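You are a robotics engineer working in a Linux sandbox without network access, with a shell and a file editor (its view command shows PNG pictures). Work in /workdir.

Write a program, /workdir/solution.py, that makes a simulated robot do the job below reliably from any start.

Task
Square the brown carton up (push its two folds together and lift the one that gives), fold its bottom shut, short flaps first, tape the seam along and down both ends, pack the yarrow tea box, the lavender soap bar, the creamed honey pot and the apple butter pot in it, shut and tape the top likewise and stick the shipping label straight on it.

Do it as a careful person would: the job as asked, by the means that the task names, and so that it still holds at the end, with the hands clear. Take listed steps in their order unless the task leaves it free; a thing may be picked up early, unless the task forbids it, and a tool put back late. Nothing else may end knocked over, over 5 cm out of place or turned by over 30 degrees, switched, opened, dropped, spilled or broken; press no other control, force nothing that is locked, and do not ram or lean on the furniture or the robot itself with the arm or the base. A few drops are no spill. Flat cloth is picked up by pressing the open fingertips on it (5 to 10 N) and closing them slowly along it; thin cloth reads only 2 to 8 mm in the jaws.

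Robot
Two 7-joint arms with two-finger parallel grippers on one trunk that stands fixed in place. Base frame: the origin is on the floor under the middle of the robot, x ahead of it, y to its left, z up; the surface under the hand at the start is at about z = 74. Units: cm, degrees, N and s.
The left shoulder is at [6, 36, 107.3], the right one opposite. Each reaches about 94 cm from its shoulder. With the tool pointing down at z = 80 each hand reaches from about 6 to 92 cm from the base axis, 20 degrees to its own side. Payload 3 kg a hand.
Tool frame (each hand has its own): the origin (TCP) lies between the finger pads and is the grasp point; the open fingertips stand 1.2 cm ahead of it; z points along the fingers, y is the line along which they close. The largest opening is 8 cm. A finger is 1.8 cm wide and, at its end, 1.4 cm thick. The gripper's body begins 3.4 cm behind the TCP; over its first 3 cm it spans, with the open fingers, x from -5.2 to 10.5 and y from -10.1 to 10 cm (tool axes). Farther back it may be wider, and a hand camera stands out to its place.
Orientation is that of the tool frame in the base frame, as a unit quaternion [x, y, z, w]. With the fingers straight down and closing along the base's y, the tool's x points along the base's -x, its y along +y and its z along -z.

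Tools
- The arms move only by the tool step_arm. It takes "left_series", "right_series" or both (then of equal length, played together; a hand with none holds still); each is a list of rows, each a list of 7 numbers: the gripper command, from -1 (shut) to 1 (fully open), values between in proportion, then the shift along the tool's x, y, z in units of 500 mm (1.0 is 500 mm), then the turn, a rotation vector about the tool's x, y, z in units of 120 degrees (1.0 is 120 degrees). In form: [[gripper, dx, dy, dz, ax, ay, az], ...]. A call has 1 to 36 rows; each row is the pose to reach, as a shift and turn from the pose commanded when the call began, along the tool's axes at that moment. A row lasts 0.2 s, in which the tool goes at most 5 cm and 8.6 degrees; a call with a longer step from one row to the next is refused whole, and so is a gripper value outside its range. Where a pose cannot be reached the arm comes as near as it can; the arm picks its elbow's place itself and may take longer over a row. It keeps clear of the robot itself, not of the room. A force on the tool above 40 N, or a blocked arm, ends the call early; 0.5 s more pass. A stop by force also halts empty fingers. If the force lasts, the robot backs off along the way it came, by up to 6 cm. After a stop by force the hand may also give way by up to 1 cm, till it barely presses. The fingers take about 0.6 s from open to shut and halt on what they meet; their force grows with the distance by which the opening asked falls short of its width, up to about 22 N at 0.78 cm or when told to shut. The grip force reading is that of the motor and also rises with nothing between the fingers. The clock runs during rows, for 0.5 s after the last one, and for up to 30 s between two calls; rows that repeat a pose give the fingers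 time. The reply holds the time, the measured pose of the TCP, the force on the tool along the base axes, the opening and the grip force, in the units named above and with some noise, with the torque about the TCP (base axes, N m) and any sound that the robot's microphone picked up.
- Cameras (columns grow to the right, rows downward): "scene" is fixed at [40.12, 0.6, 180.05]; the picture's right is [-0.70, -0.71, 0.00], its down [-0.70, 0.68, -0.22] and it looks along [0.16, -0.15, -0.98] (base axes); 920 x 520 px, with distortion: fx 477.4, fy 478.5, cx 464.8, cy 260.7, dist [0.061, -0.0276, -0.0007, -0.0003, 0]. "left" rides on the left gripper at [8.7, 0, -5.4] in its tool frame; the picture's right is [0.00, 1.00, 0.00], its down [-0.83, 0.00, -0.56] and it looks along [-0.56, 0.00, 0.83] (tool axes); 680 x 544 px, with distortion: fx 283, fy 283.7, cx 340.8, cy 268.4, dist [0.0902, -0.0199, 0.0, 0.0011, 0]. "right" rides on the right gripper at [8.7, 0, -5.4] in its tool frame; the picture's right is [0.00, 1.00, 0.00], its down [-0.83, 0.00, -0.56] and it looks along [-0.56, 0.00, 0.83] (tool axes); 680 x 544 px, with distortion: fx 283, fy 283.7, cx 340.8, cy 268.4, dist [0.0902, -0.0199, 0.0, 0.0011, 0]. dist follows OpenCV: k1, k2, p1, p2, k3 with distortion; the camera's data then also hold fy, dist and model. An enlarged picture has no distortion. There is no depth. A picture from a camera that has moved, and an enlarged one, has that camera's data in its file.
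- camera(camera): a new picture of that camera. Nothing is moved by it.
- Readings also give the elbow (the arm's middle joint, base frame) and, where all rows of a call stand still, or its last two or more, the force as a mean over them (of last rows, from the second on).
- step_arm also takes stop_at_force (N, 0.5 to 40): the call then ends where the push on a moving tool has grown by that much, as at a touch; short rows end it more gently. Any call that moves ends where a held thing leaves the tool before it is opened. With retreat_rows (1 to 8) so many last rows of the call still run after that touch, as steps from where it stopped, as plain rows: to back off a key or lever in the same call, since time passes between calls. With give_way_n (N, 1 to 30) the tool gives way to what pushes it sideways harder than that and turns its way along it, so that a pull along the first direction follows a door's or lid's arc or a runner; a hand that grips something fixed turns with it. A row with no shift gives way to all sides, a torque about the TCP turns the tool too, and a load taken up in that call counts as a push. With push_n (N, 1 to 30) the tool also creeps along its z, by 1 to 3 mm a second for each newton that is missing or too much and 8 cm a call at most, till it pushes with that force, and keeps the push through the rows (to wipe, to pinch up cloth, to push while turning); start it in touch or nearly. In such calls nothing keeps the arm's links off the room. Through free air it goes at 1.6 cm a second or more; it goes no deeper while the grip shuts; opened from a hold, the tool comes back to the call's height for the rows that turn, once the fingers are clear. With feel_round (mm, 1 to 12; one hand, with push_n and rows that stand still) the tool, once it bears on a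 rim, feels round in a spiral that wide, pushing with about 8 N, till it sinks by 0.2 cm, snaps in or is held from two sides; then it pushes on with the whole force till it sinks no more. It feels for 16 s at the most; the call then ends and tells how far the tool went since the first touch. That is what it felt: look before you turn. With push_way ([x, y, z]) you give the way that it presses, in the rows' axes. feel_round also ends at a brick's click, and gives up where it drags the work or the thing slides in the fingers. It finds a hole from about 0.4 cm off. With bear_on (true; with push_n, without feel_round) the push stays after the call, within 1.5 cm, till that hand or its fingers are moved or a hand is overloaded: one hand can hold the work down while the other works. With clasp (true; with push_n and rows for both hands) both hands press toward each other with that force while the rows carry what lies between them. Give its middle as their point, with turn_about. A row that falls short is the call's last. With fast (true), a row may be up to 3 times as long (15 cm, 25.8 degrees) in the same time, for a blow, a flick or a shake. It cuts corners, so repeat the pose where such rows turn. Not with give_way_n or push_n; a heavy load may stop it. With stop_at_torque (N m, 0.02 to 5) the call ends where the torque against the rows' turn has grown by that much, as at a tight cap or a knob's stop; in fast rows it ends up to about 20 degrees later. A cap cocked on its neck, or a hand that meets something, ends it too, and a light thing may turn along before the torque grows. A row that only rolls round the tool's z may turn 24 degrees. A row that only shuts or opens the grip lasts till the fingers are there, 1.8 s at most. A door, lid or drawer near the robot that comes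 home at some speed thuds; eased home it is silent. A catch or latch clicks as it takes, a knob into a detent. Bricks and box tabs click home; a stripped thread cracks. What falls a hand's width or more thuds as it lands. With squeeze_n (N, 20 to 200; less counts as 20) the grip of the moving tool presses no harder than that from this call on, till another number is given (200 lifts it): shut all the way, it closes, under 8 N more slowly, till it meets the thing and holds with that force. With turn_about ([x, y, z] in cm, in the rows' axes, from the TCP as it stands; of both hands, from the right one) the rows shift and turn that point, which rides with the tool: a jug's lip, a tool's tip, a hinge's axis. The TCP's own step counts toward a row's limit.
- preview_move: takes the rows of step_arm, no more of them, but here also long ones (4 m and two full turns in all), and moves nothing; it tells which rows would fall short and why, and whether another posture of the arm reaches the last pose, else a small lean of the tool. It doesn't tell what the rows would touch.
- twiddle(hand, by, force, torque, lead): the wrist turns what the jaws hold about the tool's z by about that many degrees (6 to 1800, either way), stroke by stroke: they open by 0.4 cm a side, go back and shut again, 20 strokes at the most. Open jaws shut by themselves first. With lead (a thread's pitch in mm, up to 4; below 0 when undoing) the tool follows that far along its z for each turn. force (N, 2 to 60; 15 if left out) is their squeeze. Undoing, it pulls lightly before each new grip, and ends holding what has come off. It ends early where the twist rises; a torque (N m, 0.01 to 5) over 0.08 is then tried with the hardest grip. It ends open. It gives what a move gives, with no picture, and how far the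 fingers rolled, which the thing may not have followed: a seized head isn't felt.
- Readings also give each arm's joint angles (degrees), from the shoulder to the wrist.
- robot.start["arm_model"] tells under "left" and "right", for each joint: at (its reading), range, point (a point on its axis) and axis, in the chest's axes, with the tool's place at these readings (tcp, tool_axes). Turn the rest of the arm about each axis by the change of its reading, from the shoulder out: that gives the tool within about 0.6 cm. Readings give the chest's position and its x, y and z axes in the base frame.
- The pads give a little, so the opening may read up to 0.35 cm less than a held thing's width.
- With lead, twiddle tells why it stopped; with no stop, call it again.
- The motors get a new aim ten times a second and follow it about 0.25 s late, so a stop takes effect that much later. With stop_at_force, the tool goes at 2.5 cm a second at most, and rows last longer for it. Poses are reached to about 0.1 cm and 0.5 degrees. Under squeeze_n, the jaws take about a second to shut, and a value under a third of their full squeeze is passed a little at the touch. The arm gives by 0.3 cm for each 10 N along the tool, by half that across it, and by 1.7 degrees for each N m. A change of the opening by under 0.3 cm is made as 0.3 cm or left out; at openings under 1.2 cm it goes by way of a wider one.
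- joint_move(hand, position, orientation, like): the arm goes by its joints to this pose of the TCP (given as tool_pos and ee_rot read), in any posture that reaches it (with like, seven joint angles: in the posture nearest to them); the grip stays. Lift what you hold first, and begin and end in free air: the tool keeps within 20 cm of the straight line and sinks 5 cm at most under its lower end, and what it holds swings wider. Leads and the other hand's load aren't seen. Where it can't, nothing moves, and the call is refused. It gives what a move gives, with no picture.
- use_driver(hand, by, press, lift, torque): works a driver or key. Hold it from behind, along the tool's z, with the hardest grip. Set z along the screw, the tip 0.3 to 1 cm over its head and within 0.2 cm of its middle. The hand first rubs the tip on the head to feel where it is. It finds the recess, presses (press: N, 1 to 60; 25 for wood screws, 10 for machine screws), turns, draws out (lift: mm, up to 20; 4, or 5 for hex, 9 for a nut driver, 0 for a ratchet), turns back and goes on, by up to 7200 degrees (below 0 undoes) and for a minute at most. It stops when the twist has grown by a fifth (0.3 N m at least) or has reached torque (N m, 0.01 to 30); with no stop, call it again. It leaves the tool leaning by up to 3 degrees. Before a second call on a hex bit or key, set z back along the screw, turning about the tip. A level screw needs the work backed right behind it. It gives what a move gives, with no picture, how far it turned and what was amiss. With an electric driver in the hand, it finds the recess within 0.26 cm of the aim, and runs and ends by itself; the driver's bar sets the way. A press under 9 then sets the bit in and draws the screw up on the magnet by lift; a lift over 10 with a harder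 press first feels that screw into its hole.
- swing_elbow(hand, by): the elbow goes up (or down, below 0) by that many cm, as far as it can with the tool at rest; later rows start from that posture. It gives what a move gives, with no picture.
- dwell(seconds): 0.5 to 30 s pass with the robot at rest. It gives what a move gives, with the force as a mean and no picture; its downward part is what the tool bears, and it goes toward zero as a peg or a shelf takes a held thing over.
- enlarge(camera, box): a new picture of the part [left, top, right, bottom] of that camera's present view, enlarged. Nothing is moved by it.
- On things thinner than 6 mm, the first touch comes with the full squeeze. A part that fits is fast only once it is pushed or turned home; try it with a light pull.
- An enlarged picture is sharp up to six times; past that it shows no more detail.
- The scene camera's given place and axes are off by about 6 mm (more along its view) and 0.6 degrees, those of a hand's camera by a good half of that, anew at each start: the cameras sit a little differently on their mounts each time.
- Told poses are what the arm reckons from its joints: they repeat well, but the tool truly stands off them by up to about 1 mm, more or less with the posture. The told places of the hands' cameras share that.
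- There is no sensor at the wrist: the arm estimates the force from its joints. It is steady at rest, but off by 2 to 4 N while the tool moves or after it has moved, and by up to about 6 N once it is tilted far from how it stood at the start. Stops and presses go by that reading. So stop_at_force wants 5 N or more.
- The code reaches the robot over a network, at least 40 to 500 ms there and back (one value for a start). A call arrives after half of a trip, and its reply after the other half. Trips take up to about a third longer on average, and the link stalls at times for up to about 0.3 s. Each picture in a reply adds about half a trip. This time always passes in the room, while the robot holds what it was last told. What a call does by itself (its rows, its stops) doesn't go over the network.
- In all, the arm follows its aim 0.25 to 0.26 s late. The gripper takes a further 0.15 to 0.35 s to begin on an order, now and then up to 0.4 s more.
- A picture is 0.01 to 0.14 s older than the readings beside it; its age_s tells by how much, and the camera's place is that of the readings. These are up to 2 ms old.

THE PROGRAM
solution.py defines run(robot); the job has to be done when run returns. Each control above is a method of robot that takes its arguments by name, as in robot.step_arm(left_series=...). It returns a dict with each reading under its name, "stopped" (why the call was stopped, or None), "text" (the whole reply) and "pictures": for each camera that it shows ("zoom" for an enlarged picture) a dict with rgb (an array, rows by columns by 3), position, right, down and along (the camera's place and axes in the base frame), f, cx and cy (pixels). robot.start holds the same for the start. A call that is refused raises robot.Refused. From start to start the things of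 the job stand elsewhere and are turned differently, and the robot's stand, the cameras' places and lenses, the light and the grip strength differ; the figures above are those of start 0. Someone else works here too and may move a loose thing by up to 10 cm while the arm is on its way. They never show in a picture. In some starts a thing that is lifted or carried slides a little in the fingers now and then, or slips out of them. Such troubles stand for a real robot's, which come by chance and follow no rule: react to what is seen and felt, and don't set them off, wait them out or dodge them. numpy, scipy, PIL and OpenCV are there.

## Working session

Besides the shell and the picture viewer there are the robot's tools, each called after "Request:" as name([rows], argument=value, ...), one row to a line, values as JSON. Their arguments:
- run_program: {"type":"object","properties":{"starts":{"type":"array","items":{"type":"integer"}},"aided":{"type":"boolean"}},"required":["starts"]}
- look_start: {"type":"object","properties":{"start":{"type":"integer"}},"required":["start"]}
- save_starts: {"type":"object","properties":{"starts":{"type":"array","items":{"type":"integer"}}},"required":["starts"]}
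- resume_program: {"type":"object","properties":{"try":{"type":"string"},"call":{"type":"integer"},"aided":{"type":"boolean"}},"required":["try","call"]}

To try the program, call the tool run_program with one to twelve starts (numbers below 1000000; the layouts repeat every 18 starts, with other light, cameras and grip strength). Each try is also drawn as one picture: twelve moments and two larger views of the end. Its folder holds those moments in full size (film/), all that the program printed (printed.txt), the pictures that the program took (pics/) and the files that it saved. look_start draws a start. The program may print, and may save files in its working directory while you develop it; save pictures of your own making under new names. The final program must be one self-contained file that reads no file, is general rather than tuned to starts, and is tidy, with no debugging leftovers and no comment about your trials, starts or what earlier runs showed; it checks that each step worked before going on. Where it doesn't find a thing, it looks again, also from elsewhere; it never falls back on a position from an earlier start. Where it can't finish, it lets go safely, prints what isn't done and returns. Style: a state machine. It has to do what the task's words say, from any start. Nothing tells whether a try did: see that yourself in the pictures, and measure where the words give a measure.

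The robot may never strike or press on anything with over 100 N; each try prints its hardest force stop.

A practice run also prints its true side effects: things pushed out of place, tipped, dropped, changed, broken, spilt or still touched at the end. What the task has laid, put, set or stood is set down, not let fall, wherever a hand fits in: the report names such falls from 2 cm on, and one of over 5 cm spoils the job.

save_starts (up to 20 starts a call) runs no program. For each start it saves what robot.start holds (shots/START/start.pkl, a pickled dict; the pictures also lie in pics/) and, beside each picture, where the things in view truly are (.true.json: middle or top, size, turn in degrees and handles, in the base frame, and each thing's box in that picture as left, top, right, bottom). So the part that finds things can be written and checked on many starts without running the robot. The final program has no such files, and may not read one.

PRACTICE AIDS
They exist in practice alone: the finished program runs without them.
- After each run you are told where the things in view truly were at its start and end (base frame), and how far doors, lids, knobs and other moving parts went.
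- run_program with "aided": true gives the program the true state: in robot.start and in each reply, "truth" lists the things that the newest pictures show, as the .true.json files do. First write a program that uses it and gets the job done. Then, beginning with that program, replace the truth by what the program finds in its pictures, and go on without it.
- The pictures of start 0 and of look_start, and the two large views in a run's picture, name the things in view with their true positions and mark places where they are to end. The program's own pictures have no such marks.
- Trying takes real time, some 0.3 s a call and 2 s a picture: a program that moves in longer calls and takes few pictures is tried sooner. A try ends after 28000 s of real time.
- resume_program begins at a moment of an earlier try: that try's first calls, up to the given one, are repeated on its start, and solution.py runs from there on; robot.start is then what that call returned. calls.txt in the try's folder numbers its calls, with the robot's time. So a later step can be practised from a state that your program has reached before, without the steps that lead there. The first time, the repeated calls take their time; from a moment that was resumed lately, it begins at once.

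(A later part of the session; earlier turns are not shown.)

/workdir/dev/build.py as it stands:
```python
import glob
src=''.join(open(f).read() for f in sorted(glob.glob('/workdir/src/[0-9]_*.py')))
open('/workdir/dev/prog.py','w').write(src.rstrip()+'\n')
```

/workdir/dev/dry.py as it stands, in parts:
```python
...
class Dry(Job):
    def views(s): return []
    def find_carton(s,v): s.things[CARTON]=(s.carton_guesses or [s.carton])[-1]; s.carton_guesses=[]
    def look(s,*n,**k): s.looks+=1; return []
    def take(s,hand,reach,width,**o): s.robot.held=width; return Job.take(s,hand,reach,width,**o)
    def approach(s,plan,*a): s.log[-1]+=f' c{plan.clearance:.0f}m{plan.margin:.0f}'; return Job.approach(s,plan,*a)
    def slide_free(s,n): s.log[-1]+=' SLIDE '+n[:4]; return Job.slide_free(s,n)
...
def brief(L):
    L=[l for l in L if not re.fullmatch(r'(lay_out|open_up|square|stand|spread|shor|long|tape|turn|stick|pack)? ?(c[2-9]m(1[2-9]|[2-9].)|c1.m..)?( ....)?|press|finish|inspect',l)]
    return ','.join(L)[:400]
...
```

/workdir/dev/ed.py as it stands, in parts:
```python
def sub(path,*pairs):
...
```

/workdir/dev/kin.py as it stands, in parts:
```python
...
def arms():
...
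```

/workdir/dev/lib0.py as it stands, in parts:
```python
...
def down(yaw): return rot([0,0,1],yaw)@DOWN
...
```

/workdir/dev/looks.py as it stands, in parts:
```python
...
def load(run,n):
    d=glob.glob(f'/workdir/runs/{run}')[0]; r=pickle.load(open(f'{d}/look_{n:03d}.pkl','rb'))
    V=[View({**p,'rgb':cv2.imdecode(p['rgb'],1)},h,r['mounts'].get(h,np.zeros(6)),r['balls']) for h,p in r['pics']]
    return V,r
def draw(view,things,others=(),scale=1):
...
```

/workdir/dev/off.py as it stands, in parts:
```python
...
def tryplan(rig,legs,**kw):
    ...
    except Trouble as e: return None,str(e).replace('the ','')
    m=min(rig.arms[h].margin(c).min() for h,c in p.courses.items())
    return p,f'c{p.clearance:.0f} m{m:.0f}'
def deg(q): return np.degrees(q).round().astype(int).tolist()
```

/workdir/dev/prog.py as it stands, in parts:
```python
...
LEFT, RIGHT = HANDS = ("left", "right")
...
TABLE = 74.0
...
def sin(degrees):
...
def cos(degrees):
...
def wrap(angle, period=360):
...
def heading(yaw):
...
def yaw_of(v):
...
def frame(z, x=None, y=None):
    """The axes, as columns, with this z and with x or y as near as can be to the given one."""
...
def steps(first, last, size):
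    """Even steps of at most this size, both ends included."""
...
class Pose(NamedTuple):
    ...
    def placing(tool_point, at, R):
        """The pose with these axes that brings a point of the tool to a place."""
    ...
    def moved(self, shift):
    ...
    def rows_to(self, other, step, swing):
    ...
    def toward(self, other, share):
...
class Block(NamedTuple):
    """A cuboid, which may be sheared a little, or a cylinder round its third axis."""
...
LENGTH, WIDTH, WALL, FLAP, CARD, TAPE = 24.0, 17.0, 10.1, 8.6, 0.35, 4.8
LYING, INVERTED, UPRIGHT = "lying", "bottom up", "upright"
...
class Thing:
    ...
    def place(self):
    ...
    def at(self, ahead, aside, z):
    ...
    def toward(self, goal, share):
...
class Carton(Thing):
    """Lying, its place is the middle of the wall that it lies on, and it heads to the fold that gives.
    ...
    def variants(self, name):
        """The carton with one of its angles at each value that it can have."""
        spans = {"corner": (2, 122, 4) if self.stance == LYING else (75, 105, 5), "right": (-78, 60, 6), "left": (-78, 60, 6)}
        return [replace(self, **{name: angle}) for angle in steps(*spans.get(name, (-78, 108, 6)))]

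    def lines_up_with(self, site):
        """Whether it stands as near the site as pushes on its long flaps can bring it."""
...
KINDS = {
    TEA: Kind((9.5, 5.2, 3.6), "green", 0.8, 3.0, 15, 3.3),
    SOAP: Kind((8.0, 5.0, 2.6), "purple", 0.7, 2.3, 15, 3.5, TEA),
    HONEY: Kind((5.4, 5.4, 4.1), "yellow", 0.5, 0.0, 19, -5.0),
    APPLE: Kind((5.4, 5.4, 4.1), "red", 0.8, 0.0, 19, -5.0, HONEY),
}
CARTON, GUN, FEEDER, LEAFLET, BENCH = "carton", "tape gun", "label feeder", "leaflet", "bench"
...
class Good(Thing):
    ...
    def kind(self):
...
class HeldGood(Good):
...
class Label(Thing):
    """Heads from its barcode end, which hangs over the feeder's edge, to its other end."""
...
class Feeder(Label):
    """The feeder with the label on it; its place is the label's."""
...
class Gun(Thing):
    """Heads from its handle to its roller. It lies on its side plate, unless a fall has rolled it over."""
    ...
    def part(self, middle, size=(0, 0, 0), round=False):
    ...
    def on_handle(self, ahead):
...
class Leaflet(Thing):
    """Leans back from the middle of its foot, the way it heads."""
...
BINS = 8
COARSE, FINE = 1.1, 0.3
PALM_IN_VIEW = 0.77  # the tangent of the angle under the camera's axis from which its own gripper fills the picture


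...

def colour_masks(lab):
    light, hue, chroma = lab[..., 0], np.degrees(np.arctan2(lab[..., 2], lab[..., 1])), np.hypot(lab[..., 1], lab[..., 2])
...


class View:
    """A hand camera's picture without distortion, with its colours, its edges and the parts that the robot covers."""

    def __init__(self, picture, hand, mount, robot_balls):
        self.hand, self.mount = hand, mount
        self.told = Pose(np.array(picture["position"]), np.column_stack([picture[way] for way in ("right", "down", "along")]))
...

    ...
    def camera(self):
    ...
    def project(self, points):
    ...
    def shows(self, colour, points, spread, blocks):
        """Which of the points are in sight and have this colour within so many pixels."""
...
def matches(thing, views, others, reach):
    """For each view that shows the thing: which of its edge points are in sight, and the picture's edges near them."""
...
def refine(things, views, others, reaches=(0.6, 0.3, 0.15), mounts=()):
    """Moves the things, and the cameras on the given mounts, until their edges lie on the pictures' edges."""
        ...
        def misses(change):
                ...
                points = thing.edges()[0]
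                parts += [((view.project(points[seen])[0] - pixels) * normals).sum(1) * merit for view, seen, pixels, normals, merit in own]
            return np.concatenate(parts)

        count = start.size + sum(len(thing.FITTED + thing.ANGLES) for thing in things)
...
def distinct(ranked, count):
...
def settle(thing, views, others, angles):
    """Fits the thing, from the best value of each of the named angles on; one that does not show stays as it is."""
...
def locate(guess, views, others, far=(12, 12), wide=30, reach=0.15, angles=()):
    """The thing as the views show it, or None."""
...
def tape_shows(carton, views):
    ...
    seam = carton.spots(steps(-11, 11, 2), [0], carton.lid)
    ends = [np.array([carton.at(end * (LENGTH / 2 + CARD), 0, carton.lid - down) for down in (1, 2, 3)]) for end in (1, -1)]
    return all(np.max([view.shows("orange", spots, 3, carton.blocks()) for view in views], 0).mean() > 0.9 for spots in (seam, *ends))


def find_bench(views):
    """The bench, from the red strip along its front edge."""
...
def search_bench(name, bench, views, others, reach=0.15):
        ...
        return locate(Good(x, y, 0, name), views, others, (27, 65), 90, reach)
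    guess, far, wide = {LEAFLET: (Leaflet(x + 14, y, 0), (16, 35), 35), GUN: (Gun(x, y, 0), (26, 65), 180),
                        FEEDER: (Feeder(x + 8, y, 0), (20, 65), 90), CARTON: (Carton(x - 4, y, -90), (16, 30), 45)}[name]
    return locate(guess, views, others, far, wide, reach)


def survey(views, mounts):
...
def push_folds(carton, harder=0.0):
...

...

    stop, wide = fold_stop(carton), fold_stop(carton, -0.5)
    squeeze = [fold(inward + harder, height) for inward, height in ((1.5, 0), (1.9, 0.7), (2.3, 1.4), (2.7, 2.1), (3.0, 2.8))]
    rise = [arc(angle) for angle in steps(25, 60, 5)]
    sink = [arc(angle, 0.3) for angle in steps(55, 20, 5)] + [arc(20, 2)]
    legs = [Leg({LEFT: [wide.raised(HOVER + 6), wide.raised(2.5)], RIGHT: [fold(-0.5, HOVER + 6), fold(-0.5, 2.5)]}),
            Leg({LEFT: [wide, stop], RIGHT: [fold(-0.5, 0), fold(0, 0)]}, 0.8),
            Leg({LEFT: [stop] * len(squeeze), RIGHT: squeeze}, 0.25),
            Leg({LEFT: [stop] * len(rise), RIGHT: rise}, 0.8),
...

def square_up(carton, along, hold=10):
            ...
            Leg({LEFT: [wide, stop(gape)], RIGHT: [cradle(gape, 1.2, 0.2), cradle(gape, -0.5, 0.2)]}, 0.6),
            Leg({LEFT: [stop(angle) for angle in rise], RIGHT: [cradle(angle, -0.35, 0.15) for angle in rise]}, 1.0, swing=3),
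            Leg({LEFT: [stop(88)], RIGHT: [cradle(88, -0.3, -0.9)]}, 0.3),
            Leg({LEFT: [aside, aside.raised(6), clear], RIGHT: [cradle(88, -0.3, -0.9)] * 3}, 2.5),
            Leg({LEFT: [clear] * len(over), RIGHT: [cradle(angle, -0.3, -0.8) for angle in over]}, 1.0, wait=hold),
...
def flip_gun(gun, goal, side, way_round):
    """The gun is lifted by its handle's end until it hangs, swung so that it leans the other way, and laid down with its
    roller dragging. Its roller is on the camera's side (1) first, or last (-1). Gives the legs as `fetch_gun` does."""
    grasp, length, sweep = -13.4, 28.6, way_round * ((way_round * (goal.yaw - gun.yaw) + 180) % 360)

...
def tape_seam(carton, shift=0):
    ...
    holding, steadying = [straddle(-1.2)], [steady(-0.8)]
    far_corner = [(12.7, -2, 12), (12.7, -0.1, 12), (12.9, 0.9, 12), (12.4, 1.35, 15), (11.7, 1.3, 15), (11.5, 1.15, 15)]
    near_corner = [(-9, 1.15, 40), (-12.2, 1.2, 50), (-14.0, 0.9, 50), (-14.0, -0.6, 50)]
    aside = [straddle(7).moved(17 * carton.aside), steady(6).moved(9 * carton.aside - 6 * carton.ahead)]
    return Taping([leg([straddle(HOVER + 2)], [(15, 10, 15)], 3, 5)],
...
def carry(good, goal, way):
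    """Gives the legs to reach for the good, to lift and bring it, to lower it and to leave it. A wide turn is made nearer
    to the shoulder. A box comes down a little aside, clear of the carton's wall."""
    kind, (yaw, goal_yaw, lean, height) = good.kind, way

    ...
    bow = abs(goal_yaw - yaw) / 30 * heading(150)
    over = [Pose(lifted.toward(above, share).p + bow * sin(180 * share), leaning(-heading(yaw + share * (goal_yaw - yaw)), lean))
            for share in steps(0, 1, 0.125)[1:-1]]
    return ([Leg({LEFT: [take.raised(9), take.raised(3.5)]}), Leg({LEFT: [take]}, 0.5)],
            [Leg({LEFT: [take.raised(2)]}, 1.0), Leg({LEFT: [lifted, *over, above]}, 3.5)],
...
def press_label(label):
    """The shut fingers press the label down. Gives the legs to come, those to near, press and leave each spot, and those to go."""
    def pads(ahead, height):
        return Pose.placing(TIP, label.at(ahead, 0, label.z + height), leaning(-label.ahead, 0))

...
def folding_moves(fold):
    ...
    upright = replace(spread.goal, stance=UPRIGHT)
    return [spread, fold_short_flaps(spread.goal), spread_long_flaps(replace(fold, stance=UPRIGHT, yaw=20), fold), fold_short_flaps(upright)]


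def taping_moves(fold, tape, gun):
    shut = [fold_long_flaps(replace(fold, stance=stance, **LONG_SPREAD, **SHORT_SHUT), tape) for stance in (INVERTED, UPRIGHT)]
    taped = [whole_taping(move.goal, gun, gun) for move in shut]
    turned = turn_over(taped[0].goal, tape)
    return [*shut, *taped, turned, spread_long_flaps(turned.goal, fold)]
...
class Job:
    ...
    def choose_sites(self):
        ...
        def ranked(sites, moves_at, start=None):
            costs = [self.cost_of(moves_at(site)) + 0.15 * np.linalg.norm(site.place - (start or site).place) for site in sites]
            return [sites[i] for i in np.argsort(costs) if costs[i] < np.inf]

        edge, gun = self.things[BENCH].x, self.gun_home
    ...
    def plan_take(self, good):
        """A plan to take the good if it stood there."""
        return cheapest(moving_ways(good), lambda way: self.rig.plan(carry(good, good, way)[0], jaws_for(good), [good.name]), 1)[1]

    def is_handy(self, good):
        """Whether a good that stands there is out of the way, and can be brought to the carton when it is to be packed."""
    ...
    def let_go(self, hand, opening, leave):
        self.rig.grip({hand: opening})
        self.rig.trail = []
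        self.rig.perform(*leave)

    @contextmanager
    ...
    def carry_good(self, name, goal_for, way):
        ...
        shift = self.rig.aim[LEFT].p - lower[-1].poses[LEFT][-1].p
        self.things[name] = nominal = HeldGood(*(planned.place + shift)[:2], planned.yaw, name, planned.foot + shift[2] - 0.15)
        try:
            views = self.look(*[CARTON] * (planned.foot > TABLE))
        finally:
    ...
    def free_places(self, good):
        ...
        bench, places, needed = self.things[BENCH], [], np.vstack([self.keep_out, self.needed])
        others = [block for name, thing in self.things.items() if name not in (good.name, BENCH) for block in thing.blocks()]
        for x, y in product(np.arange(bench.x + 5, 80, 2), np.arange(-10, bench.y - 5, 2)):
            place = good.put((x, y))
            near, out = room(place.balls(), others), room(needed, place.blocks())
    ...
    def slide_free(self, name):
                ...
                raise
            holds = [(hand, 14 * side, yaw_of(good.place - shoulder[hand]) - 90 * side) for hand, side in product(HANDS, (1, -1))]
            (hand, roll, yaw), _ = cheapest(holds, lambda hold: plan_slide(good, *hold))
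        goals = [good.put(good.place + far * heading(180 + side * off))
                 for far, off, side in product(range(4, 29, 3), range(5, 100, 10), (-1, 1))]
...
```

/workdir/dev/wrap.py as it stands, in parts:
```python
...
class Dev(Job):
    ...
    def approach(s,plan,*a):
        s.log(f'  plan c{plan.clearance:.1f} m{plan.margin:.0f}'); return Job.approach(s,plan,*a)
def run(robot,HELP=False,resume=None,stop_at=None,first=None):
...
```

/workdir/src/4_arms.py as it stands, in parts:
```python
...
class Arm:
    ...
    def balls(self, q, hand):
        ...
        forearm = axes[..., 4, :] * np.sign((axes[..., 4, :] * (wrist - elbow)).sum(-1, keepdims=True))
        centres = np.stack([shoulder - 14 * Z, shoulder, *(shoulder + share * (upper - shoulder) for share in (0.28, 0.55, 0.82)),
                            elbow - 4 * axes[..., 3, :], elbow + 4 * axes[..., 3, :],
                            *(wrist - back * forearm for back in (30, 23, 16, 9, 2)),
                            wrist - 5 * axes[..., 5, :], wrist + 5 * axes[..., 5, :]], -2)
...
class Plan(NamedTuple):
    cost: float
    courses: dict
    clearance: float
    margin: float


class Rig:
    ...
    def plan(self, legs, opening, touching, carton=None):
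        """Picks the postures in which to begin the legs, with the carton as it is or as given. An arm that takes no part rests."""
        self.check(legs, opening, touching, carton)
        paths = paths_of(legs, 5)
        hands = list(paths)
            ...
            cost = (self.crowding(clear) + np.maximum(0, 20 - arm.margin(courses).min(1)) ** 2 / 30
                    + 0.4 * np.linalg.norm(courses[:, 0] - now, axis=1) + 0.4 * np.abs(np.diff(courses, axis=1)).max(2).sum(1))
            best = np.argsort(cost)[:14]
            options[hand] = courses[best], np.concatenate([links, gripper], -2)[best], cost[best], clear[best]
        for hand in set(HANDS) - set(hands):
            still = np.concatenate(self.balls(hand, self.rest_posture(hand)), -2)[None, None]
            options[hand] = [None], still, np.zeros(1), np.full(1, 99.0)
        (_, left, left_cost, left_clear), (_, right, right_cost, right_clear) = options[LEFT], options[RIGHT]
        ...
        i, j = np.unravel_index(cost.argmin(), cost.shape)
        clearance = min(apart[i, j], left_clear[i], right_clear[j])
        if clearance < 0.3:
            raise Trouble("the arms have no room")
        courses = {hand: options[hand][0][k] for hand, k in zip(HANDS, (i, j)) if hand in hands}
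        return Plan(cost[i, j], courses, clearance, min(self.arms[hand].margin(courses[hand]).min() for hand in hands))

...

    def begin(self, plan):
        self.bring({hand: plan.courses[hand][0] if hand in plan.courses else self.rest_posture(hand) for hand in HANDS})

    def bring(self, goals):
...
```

```bash
cd /workdir; cp -r src /tmp/src_before_tidy; cp dev/prog.py /tmp/prog_before_tidy.py; python3 - <<'EOF'
import glob,collections
E=collections.defaultdict(dict)
def L(f,n,text,count=1): E[f][n]=(text.strip('\n'),count)
L(2,80,'''
        spans = {"corner": (2, 122, 4) if self.stance == LYING else (75, 105, 5),
                 "right": (-78, 60, 6), "left": (-78, 60, 6)}''')
L(2,178,'''
            return self.kind.colour, self.at(0, 0, self.top) + [2.2 * heading(yaw) for yaw in range(0, 360, 45)]''')
L(2,245,'''
        axes = np.column_stack([self.aside, way, np.cross(self.aside, way)])
        half = np.array([self.WIDTH / 2, self.SLOPE / 2, 0.1])
        return [Block(self.at(0, 0, TABLE) + way * self.SLOPE / 2, axes, half)]''',2)
L(3,11,'''
    red, green, blue = np.moveaxis(rgb, -1, 0)
    brown = clear & (red > 1.12 * green) & (red < 1.7 * green) & (green > 1.12 * blue)''')
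L(3,17,'''
    light, a, b = np.moveaxis(lab, -1, 0)
    hue, chroma = np.degrees(np.arctan2(b, a)), np.hypot(a, b)''')
L(3,34,'''
        axes = np.column_stack([picture[way] for way in ("right", "down", "along")])
        self.told = Pose(np.array(picture["position"]), axes)''')
L(3,36,'''
        taken = picture["rgb"].astype(np.float32) / 255
        rgb, inside = (cv2.undistort(image, self.lens, np.array(picture["dist"]))
                       for image in (taken, np.ones(taken.shape[:2], np.uint8)))''',2)
L(3,47,'''
        pairs = (across, across), (across, down), (down, down)
        self.tensor = np.dstack([(a * b).sum(2) * self.clear for a, b in pairs])''')
L(3,49,'''
        self.near_edges = {grain: np.array([cv2.GaussianBlur(widened(image, size), (0, 0), size / 4) for image in edges])''')
L(3,54,'''
        tilt = Rotation.from_rotvec(self.mount[3:], degrees=True).as_matrix()
        return Pose(self.told.p + self.told.R @ self.mount[:3], self.told.R @ tilt)''')
L(3,66,'''
        return tuple(np.clip(pixels[..., 1 - i] + 0.5, 0, self.clear.shape[i] - 1).astype(int) for i in (0, 1))''')
L(3,95,'''
        spans = normals * (reach * scale + 1)[:, None]
        line = (pixels[:, None] + shares[:, None] * spans[:, None]).astype(np.float32)''')
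L(3,103,'''
        shown = widened(np.uint8(self.colours[colour] & self.clear), spread)[self.index(self.project(points)[0])] > 0''')
L(3,128,'''
        found = [list(matches(thing, views, others + shapes_of(dict(enumerate(things)), [index]), reach))
                 for index, thing in enumerate(things)]''',2)
L(3,136,'''
            return [replace(thing, **{name: getattr(thing, name) + next(values) * (1 if name in LENGTHS else 6)''')
L(3,143,'''
                parts += [((view.project(points[seen])[0] - pixels) * normals).sum(1) * merit
                          for view, seen, pixels, normals, merit in own]''')
L(3,169,'''
        ranked += [(score[i], guess.put(places[i], yaw=guess.yaw + yaw)) for i in np.argsort(-score)[:50]]''')
L(3,210,'''
    close.sort(key=lambda entry: -entry[0])
    fits = [settle(start, views, others, angles) for start in [guess] + distinct(close, 3)]''')
L(3,218,'''
    ends = [np.array([carton.at(end * (LENGTH / 2 + CARD), 0, carton.lid - down) for down in (1, 2, 3)])
            for end in (1, -1)]
    return all(np.max([view.shows("orange", spots, 3, carton.blocks()) for view in views], 0).mean() > 0.9
               for spots in (seam, *ends))''',2)
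L(3,247,'''
    guess, far, wide = {LEAFLET: (Leaflet(x + 14, y, 0), (16, 35), 35),
                        GUN: (Gun(x, y, 0), (26, 65), 180),
                        FEEDER: (Feeder(x + 8, y, 0), (20, 65), 90),
                        CARTON: (Carton(x - 4, y, -90), (16, 30), 45)}[name]''',2)
L(3,261,'''
            thing = name in guesses and locate(guesses[name], views, others, (2, 2), 10)
            thing = thing or search_bench(name, bench, views, others, reach)''')
L(3,264,'''
        fits = refine(list(things.values()), views, [], (0.9, 0.6, 0.4, 0.25, 0.15), list(mounts.values()))
        things = dict(zip(things, fits))''')
L(4,77,'''
            damped = np.swapaxes(lever, 1, 2) @ lever + 1e-3 * np.eye(6)
            change = (lever @ np.linalg.solve(damped, miss[..., None]))[..., 0]''')
L(4,108,'''
        centres = np.stack([shoulder - 14 * Z, shoulder,
                            *(shoulder + share * (upper - shoulder) for share in (0.28, 0.55, 0.82)),''')
L(4,161,'''
            own = hand_balls(opening, leg.load * (hand == RIGHT))
            balls.append(carried(own, *map(np.array, zip(*poses))).reshape(-1, 4))''')
L(4,185,'''
        axes = Rotation.from_quat(self.reading[hand + "_ee_rot"]).as_matrix()
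        return Pose(np.array(self.reading[hand + "_tool_pos"]), axes)''')
L(4,202,'''
        own = hand_balls(self.width(hand), self.load[hand])
        return self.arms[hand].balls(self.posture(hand) if q is None else q, own)''')
L(4,220,'''
        """Picks the postures in which to begin the legs, with the carton as it is or as given.
        An arm that takes no part rests."""''')
L(4,233,'''
                    + 0.4 * np.linalg.norm(courses[:, 0] - now, axis=1)
                    + 0.4 * np.abs(np.diff(courses, axis=1)).max(2).sum(1))''')
L(4,285,'''
        emptied = any(self.width(hand) < width - 0.8 for hand, width in self.held.items())
        if emptied or "left the tool" in str(self.reading["stopped"]):''')
L(4,301,'''
                off = [[self.aim[hand].rows_to(pose, 0.1, 0.5) for pose in poses] for hand, poses in part.items()]
                done = np.sum(off, 0).argmin()''')
L(5,48,'''
    spot = carton.at(shift - LENGTH / 2 - 0.4, 0, TABLE + height)
    return Pose.placing(FINGER_EDGE, spot, leaning(-carton.ahead, -lean))''')
L(5,61,'''
    squeeze = [fold(inward + harder, height)
               for inward, height in ((1.5, 0), (1.9, 0.7), (2.3, 1.4), (2.7, 2.1), (3.0, 2.8))]''')
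L(5,69,'''
            Leg({LEFT: [wide.raised(2), wide.raised(HOVER + 6)], RIGHT: [sink[-1].raised(2), sink[-1].raised(HOVER)]})]''')
L(5,74,'''
    """The right fingers cradle the lifted fold and lead it over, past square, so that it springs back to square.''')
L(5,94,'''
    legs = [Leg({LEFT: [wide.raised(HOVER + 6), wide.raised(2.5)],
                 RIGHT: [cradle(gape, 1.2, HOVER + 2), cradle(gape, 1.2, 3)]}),''')
L(5,96,'''
            Leg({LEFT: [stop(angle) for angle in rise],
                 RIGHT: [cradle(angle, -0.35, 0.15) for angle in rise]}, 1.0, swing=3),''')
L(5,107,'''
    between them, and set it down at the height `put`. Start and goal are that line's middle, and head across it."""''')
L(5,112,'''
        R = frame(inward * cos(pitch) - up * sin(pitch), x=-up)
        return Pose.placing(TIP - edge * X, wall + edge * up, R)''')
L(5,142,'''
    take, put = carton.rim - under_rim, TABLE + CARD + under_rim + 0.05
    return Move(carton, goal, OPEN, roll(carton, take, goal, put, WIDTH / 2, 180, (13, -13)))''')
L(5,256,'''
    """The gun is lifted by its handle's end until it hangs, swung so that it leans the other way, and laid down with
    its roller dragging. The roller is on the camera's side first (1) or last (-1). Gives legs as `fetch_gun` does."""''',2)
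L(5,267,'''
    take, put = hand(gun.on_handle(grasp) + 0.3 * Z, 0), laying(90, 0)
    hanging = np.array([(0, 2.5, 17, 8), (0, -3, 25, 4)])
    sink = [laying(lean, (90 - lean) / 20) for lean in steps(22, 85, 7)]''')
L(5,271,'''
            [Leg({RIGHT: [lifted]}, 1.0), Leg({RIGHT: over}, 1.5, swing=4, load=(hanging,))],
            [Leg({RIGHT: sink}, 1.0), Leg({RIGHT: [put]}, 0.4)],''',2)
L(5,305,'''
        poses = {LEFT: left * (count // len(left)), RIGHT: right * (count // len(right))}
        return Leg(poses, step, swing=swing, load=(GUN_BALLS,))''')
L(5,309,'''
    far_corner = [(12.7, -2, 12), (12.7, -0.1, 12), (12.9, 0.9, 12),
                  (12.4, 1.35, 15), (11.7, 1.3, 15), (11.5, 1.15, 15)]''')
L(5,331,'''
    legs = sum(tape_seam(carton), reach + lift) + lower
    return Move(carton, replace(carton, sealed=True, **ALL_SHUT), OPEN, legs, (CARTON, GUN))''')
L(5,348,'''
    """Gives the legs to reach for the good, to lift and bring it, to lower it and to leave it. A wide turn is made
    nearer to the shoulder. A box comes down a little aside, clear of the carton's wall."""''',2)
L(5,354,'''
        grasp = thing.place - kind.off_centre * heading(yaw) + (thing.top - kind.depth) * Z
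        return Pose(grasp, leaning(-heading(yaw), lean))''')
L(5,360,'''
    over = [Pose(lifted.toward(above, share).p + bow * sin(180 * share),
                 leaning(-heading(yaw + share * (goal_yaw - yaw)), lean)) for share in steps(0, 1, 0.125)[1:-1]]''',2)
L(5,389,'''
    peel = [pinch.moved(up * Z - off * label.ahead) for off, up in ((1, 1), (2, 3), (3, 6), (5, 10))]
    return ([Leg({LEFT: [back.moved(9 * Z - 4 * label.ahead), back]}), Leg({LEFT: [pinch]}, 1.0)],
            [Leg({LEFT: peel}, 0.6), Leg({LEFT: [pinch.moved(18 * Z - 8 * label.ahead)]}, 2.5)])''',3)
L(5,402,'''
    roll_on = [tip(-0.3, 7.6, 40), tip(-1.8, 5.6, 47), tip(-2.9, 3.2, 54), tip(-3.1, 2.7, 55)]
    return ([Leg({LEFT: [tip(-1, 16, 40)]}, 2.0), Leg({LEFT: [tip(-0.3, 9, 40)]}, 2.0),
             Leg({LEFT: roll_on}, 0.6, swing=3)],''',2)
L(5,408,'''
    """The shut fingers press the label down.
    Gives the legs to come, those to near, press and leave each spot, and those to go."""''')
L(6,42,'''
    return [spread, fold_short_flaps(spread.goal),
            spread_long_flaps(replace(fold, stance=UPRIGHT, yaw=20), fold), fold_short_flaps(upright)]''')
L(6,46,'''
    shut = [fold_long_flaps(replace(fold, stance=stance, **LONG_SPREAD, **SHORT_SHUT), tape)
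            for stance in (INVERTED, UPRIGHT)]''')
L(6,60,'''
    yaws = range(-210, 91, 30) if good.kind.round else wrap(good.yaw, 180) + np.array([-180, 0, 180])
    return [yaw for yaw in yaws if -240 < yaw < 110]''')
L(6,132,'''
            unhandy = (name for name in KINDS if name not in self.put_off and not self.is_handy(self.things[name]))
            self.in_way = next(unhandy, None)''')
L(6,138,'''
        if carton.stance == INVERTED and INVERTED in self.taped:
            return self.turn
        if UPRIGHT in self.taped:
            return self.finish if self.pressed else self.press if self.label else self.stick''',2)
L(6,143,'''
            is_ready = min(carton.left, carton.right) > 37 and carton.lines_up_with(self.tape_site)
            return self.tape if is_ready else self.fold_long''')
L(6,157,'''
            flat_in_way = isinstance(trouble, Blocked) and trouble.name == CARTON and self.carton.corner < 10
            if flat_in_way and self.may_try(self.move_aside):''')
L(6,174,'''
        pictures = {hand: self.robot.camera(camera=hand)["pictures"][hand] for hand in HANDS}
        return [View(pictures[hand], self.mounts[hand], balls) for hand in HANDS]''')
L(6,253,'''
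            costs = [self.cost_of(moves_at(site)) + 0.15 * np.linalg.norm(site.place - (start or site).place)
                     for site in sites]''')
L(6,261,'''
            across = heading((fold.yaw + 20) / 2 + 90)
            tapes = [fold.put(fold.place + aside * across, yaw=20) for aside in (0, -4, 4, -8)]
            tapes = [site for site in tapes if site.x >= xs[0]]
            for tape in ranked(tapes, lambda site: taping_moves(fold, site, gun), fold)[:1]:''',2)
L(6,265,'''
                    moves = opening_moves(flat, fold) + folding_moves(fold) + taping_moves(fold, tape, gun)
                    self.keep_out = room_for(moves)''')
L(6,271,'''
        return cheapest(moving_ways(good),
                        lambda way: self.rig.plan(carry(good, good, way)[0], jaws_for(good), [good.name]), 1)[1]''')
L(6,274,'''
        """Whether a good that stands there is out of the way, and can be brought to the carton when its turn comes."""''')
L(6,301,'''
        holds = list(product((0, 4), (5, -3, -10)))
        self.work(lambda: [drag_flat(self.carton, site, lean, nearer) for nearer, lean in holds])''')
L(6,328,'''
        """Takes the gun and lifts it, high if for a carton; afterwards lays it in its home and finds it there."""''')
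L(6,356,'''
        nominal = HeldGood(*(planned.place + shift)[:2], planned.yaw, name, planned.foot + shift[2] - 0.15)
        self.things[name] = nominal''')
L(6,372,'''
        others = [block for name, thing in self.things.items() if name not in (good.name, BENCH)
                  for block in thing.blocks()]''')
L(6,377,'''
                cost = 0.08 * np.linalg.norm(place.place - good.place) - min(near, 5) - 0.5 * min(out, 4)
                places.append((cost, place))''')
L(6,404,'''
            holds = [(hand, 14 * side, yaw_of(good.place - shoulder[hand]) - 90 * side)
                     for hand, side in product(HANDS, (1, -1))]''')
L(6,511,'''
        """That the roller bears is told on a wall by the wrist's give or the tape's sound, on the lid by the force."""''')
L(6,526,'''
        borne = max(min(rig.give(RIGHT, ROLLER) @ carton.ahead, 0) - 0.4, -0.55)''')
L(6,531,'''
                               lambda: "rip" in rig.sounds or rig.give(RIGHT, ROLLER) @ carton.ahead < borne)''')
L(6,583,'''
        self.rig.trail = []
        self.label = Label(*self.carton.at(0, LABEL_ASIDE, 0)[:2], self.carton.yaw, self.carton.lid + 0.05)''')
for f,ed in E.items():
    p=glob.glob(f'src/{f}_*.py')[0]; lines=open(p).read().split('\n')
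    for n in sorted(ed,reverse=True):
        text,c=ed[n]; lines[n-1:n-1+c]=text.split('\n')
    open(p,'w').write('\n'.join(lines))
EOF
cd dev; python3 - <<'EOF'
from ed import *
sub('src/3_vision.py',('def __init__(self, picture, hand, mount, robot_balls):\n        self.hand, self.mount = hand, mount','def __init__(self, picture, mount, robot_balls):\n        self.mount = mount'),
('def colour_masks(lab):','def widened(image, size):\n    return cv2.dilate(image, np.ones((size, size)))\n\n\ndef colour_masks(lab):'),
('COARSE, FINE = 1.1, 0.3\n','COARSE, FINE = 1.1, 0.3\nLENGTHS = ("x", "y", "foot")\n'),
('''{grain: np.array([cv2.GaussianBlur(widened(image, size), (0, 0), size / 4) for image in edges])
                           for grain, size in ((COARSE, 7), (FINE, 3))}''','''{grain: np.array([cv2.GaussianBlur(widened(edge, size), (0, 0), size / 4) for edge in edges])
                           for grain, size in ((COARSE, 7), (FINE, 3))}'''))
sub('src/4_arms.py',('    clearance: float\n    margin: float\n',''),('''        clearance = min(apart[i, j], left_clear[i], right_clear[j])
        if clearance < 0.3:''','''        if min(apart[i, j], left_clear[i], right_clear[j]) < 0.3:'''),
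('''        courses = {hand: options[hand][0][k] for hand, k in zip(HANDS, (i, j)) if hand in hands}
        return Plan(cost[i, j], courses, clearance, min(self.arms[hand].margin(courses[hand]).min() for hand in hands))''','''        return Plan(cost[i, j], {hand: options[hand][0][k] for hand, k in zip(HANDS, (i, j))})'''),
('    courses: dict\n','    postures: dict\n'),
('options[hand] = courses[best], np.conc','options[hand] = courses[best, 0], np.conc'),
('''            still = np.concatenate(self.balls(hand, self.rest_posture(hand)), -2)[None, None]
            options[hand] = [None], still, np.zeros(1), np.full(1, 99.0)''','''            rest = self.rest_posture(hand)
            options[hand] = [rest], np.concatenate(self.balls(hand, rest))[None, None], np.zeros(1), np.full(1, 99.0)'''),
('''    def begin(self, plan):
        self.bring({hand: plan.courses[hand][0] if hand in plan.courses else self.rest_posture(hand) for hand in HANDS})
''','''    def begin(self, plan):
        self.bring(dict(plan.postures))
'''))
sub('dev/wrap.py',("s.log(f'  plan c{plan.clearance:.1f} m{plan.margin:.0f}')","s.log(f'  plan {plan.cost:.1f}')"))
sub('dev/dry.py',("f' c{plan.clearance:.0f}m{plan.margin:.0f}'","f' c{plan.cost:.0f}'"),("(c[2-9]m(1[2-9]|[2-9].)|c1.m..)?","(c1?.)?"),("    def views(s): return []\n","    def views(s): return []\n    def find_gun(s): pass\n"))
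sub('dev/looks.py',("V=[View({**p,'rgb':cv2.imdecode(p['rgb'],1)},h,r['mounts'].get(h,np.zeros(6)),r['balls']) for h,p in r['pics']]\n","V=[View({**p,'rgb':cv2.imdecode(p['rgb'],1)},r['mounts'].get(h,np.zeros(6)),r['balls']) for h,p in r['pics']]\n    for v,(h,_) in zip(V,r['pics']): v.hand=h\n"))
sub('dev/off.py',("    m=min(rig.arms[h].margin(c).min() for h,c in p.courses.items())\n    return p,f'c{p.clearance:.0f} m{m:.0f}'","    return p,f'c{p.cost:.0f}'"))
EOF
cd ..; python3 dev/build.py; awk 'length>120' dev/prog.py; grep -n 'View(' dev/*.py | grep -v prog.py; diff /tmp/prog_before_tidy.py dev/prog.py | grep '^<' | cut -c1-110 | awk 'NR>0' | wc -l; grep -n -A8 'near_end)$' src/6_job.py
```

```text
dev/looks.py:6:    V=[View({**p,'rgb':cv2.imdecode(p['rgb'],1)},r['mounts'].get(h,np.zeros(6)),r['balls']) for h,p in r['pics']]
dev/vis.py:9:        V.append(View(pic,h,mounts[h],balls))
99
544:        rig.perform(*tape_seam(carton, shift).to_near_end)
545-        borne = max(min(rig.give(RIGHT, ROLLER) @ carton.ahead, 0) - 0.4, -0.55)
546-        for stretch in ("on_near_end", "down_near_end"):
547-            rig.sounds = ""
548-            rig.perform(*getattr(tape_seam(carton, shift), stretch))
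549-            shift += rig.creep(RIGHT, 0.15 * carton.ahead,
550-                               lambda: "rip" in rig.sounds or rig.give(RIGHT, ROLLER) @ carton.ahead < borne)
551-        taping, rig.sounds = tape_seam(carton, shift), ""
552-        for cut in taping.cuts:
```

```bash
cd /workdir; ls; ls dev; wc -l src/*; python3 dev/build.py; cat dev/par.sh
```

```text
dev
pics
runs
shots
solution.py
src
start0
__pycache__
bik.py
build.py
data.py
dry.py
ed.py
ends.py
exp.py
fastik.py
gp.py
gq.py
gt.py
gv.py
hon.py
kin.py
layouts.py
lib0.py
looks.py
m0.jpg
m1.jpg
m2.jpg
mont.py
off.py
par.sh
plot.py
prog.py
rect.py
relook.py
slips.py
slips2.py
stub.py
t.jpg
t.png
t1.py
t2.jpg
t2.py
t3.py
t4.py
t5.py
tsurvey.py
vis.py
worlds
wrap.py
   159 src/1_base.py
   262 src/2_things.py
   287 src/3_vision.py
   416 src/4_arms.py
   432 src/5_moves.py
   650 src/6_job.py
  2206 total
#!/bin/bash
# usage: par.sh script "args1" "args2"
export OMP_NUM_THREADS=1 OPENBLAS_NUM_THREADS=1; cd /workdir; python3 dev/build.py
python3 $1 $2 > /tmp/a.txt 2>&1 & sleep 2; python3 $1 $3 > /tmp/b.txt 2>&1; wait; cat /tmp/a.txt /tmp/b.txt
```

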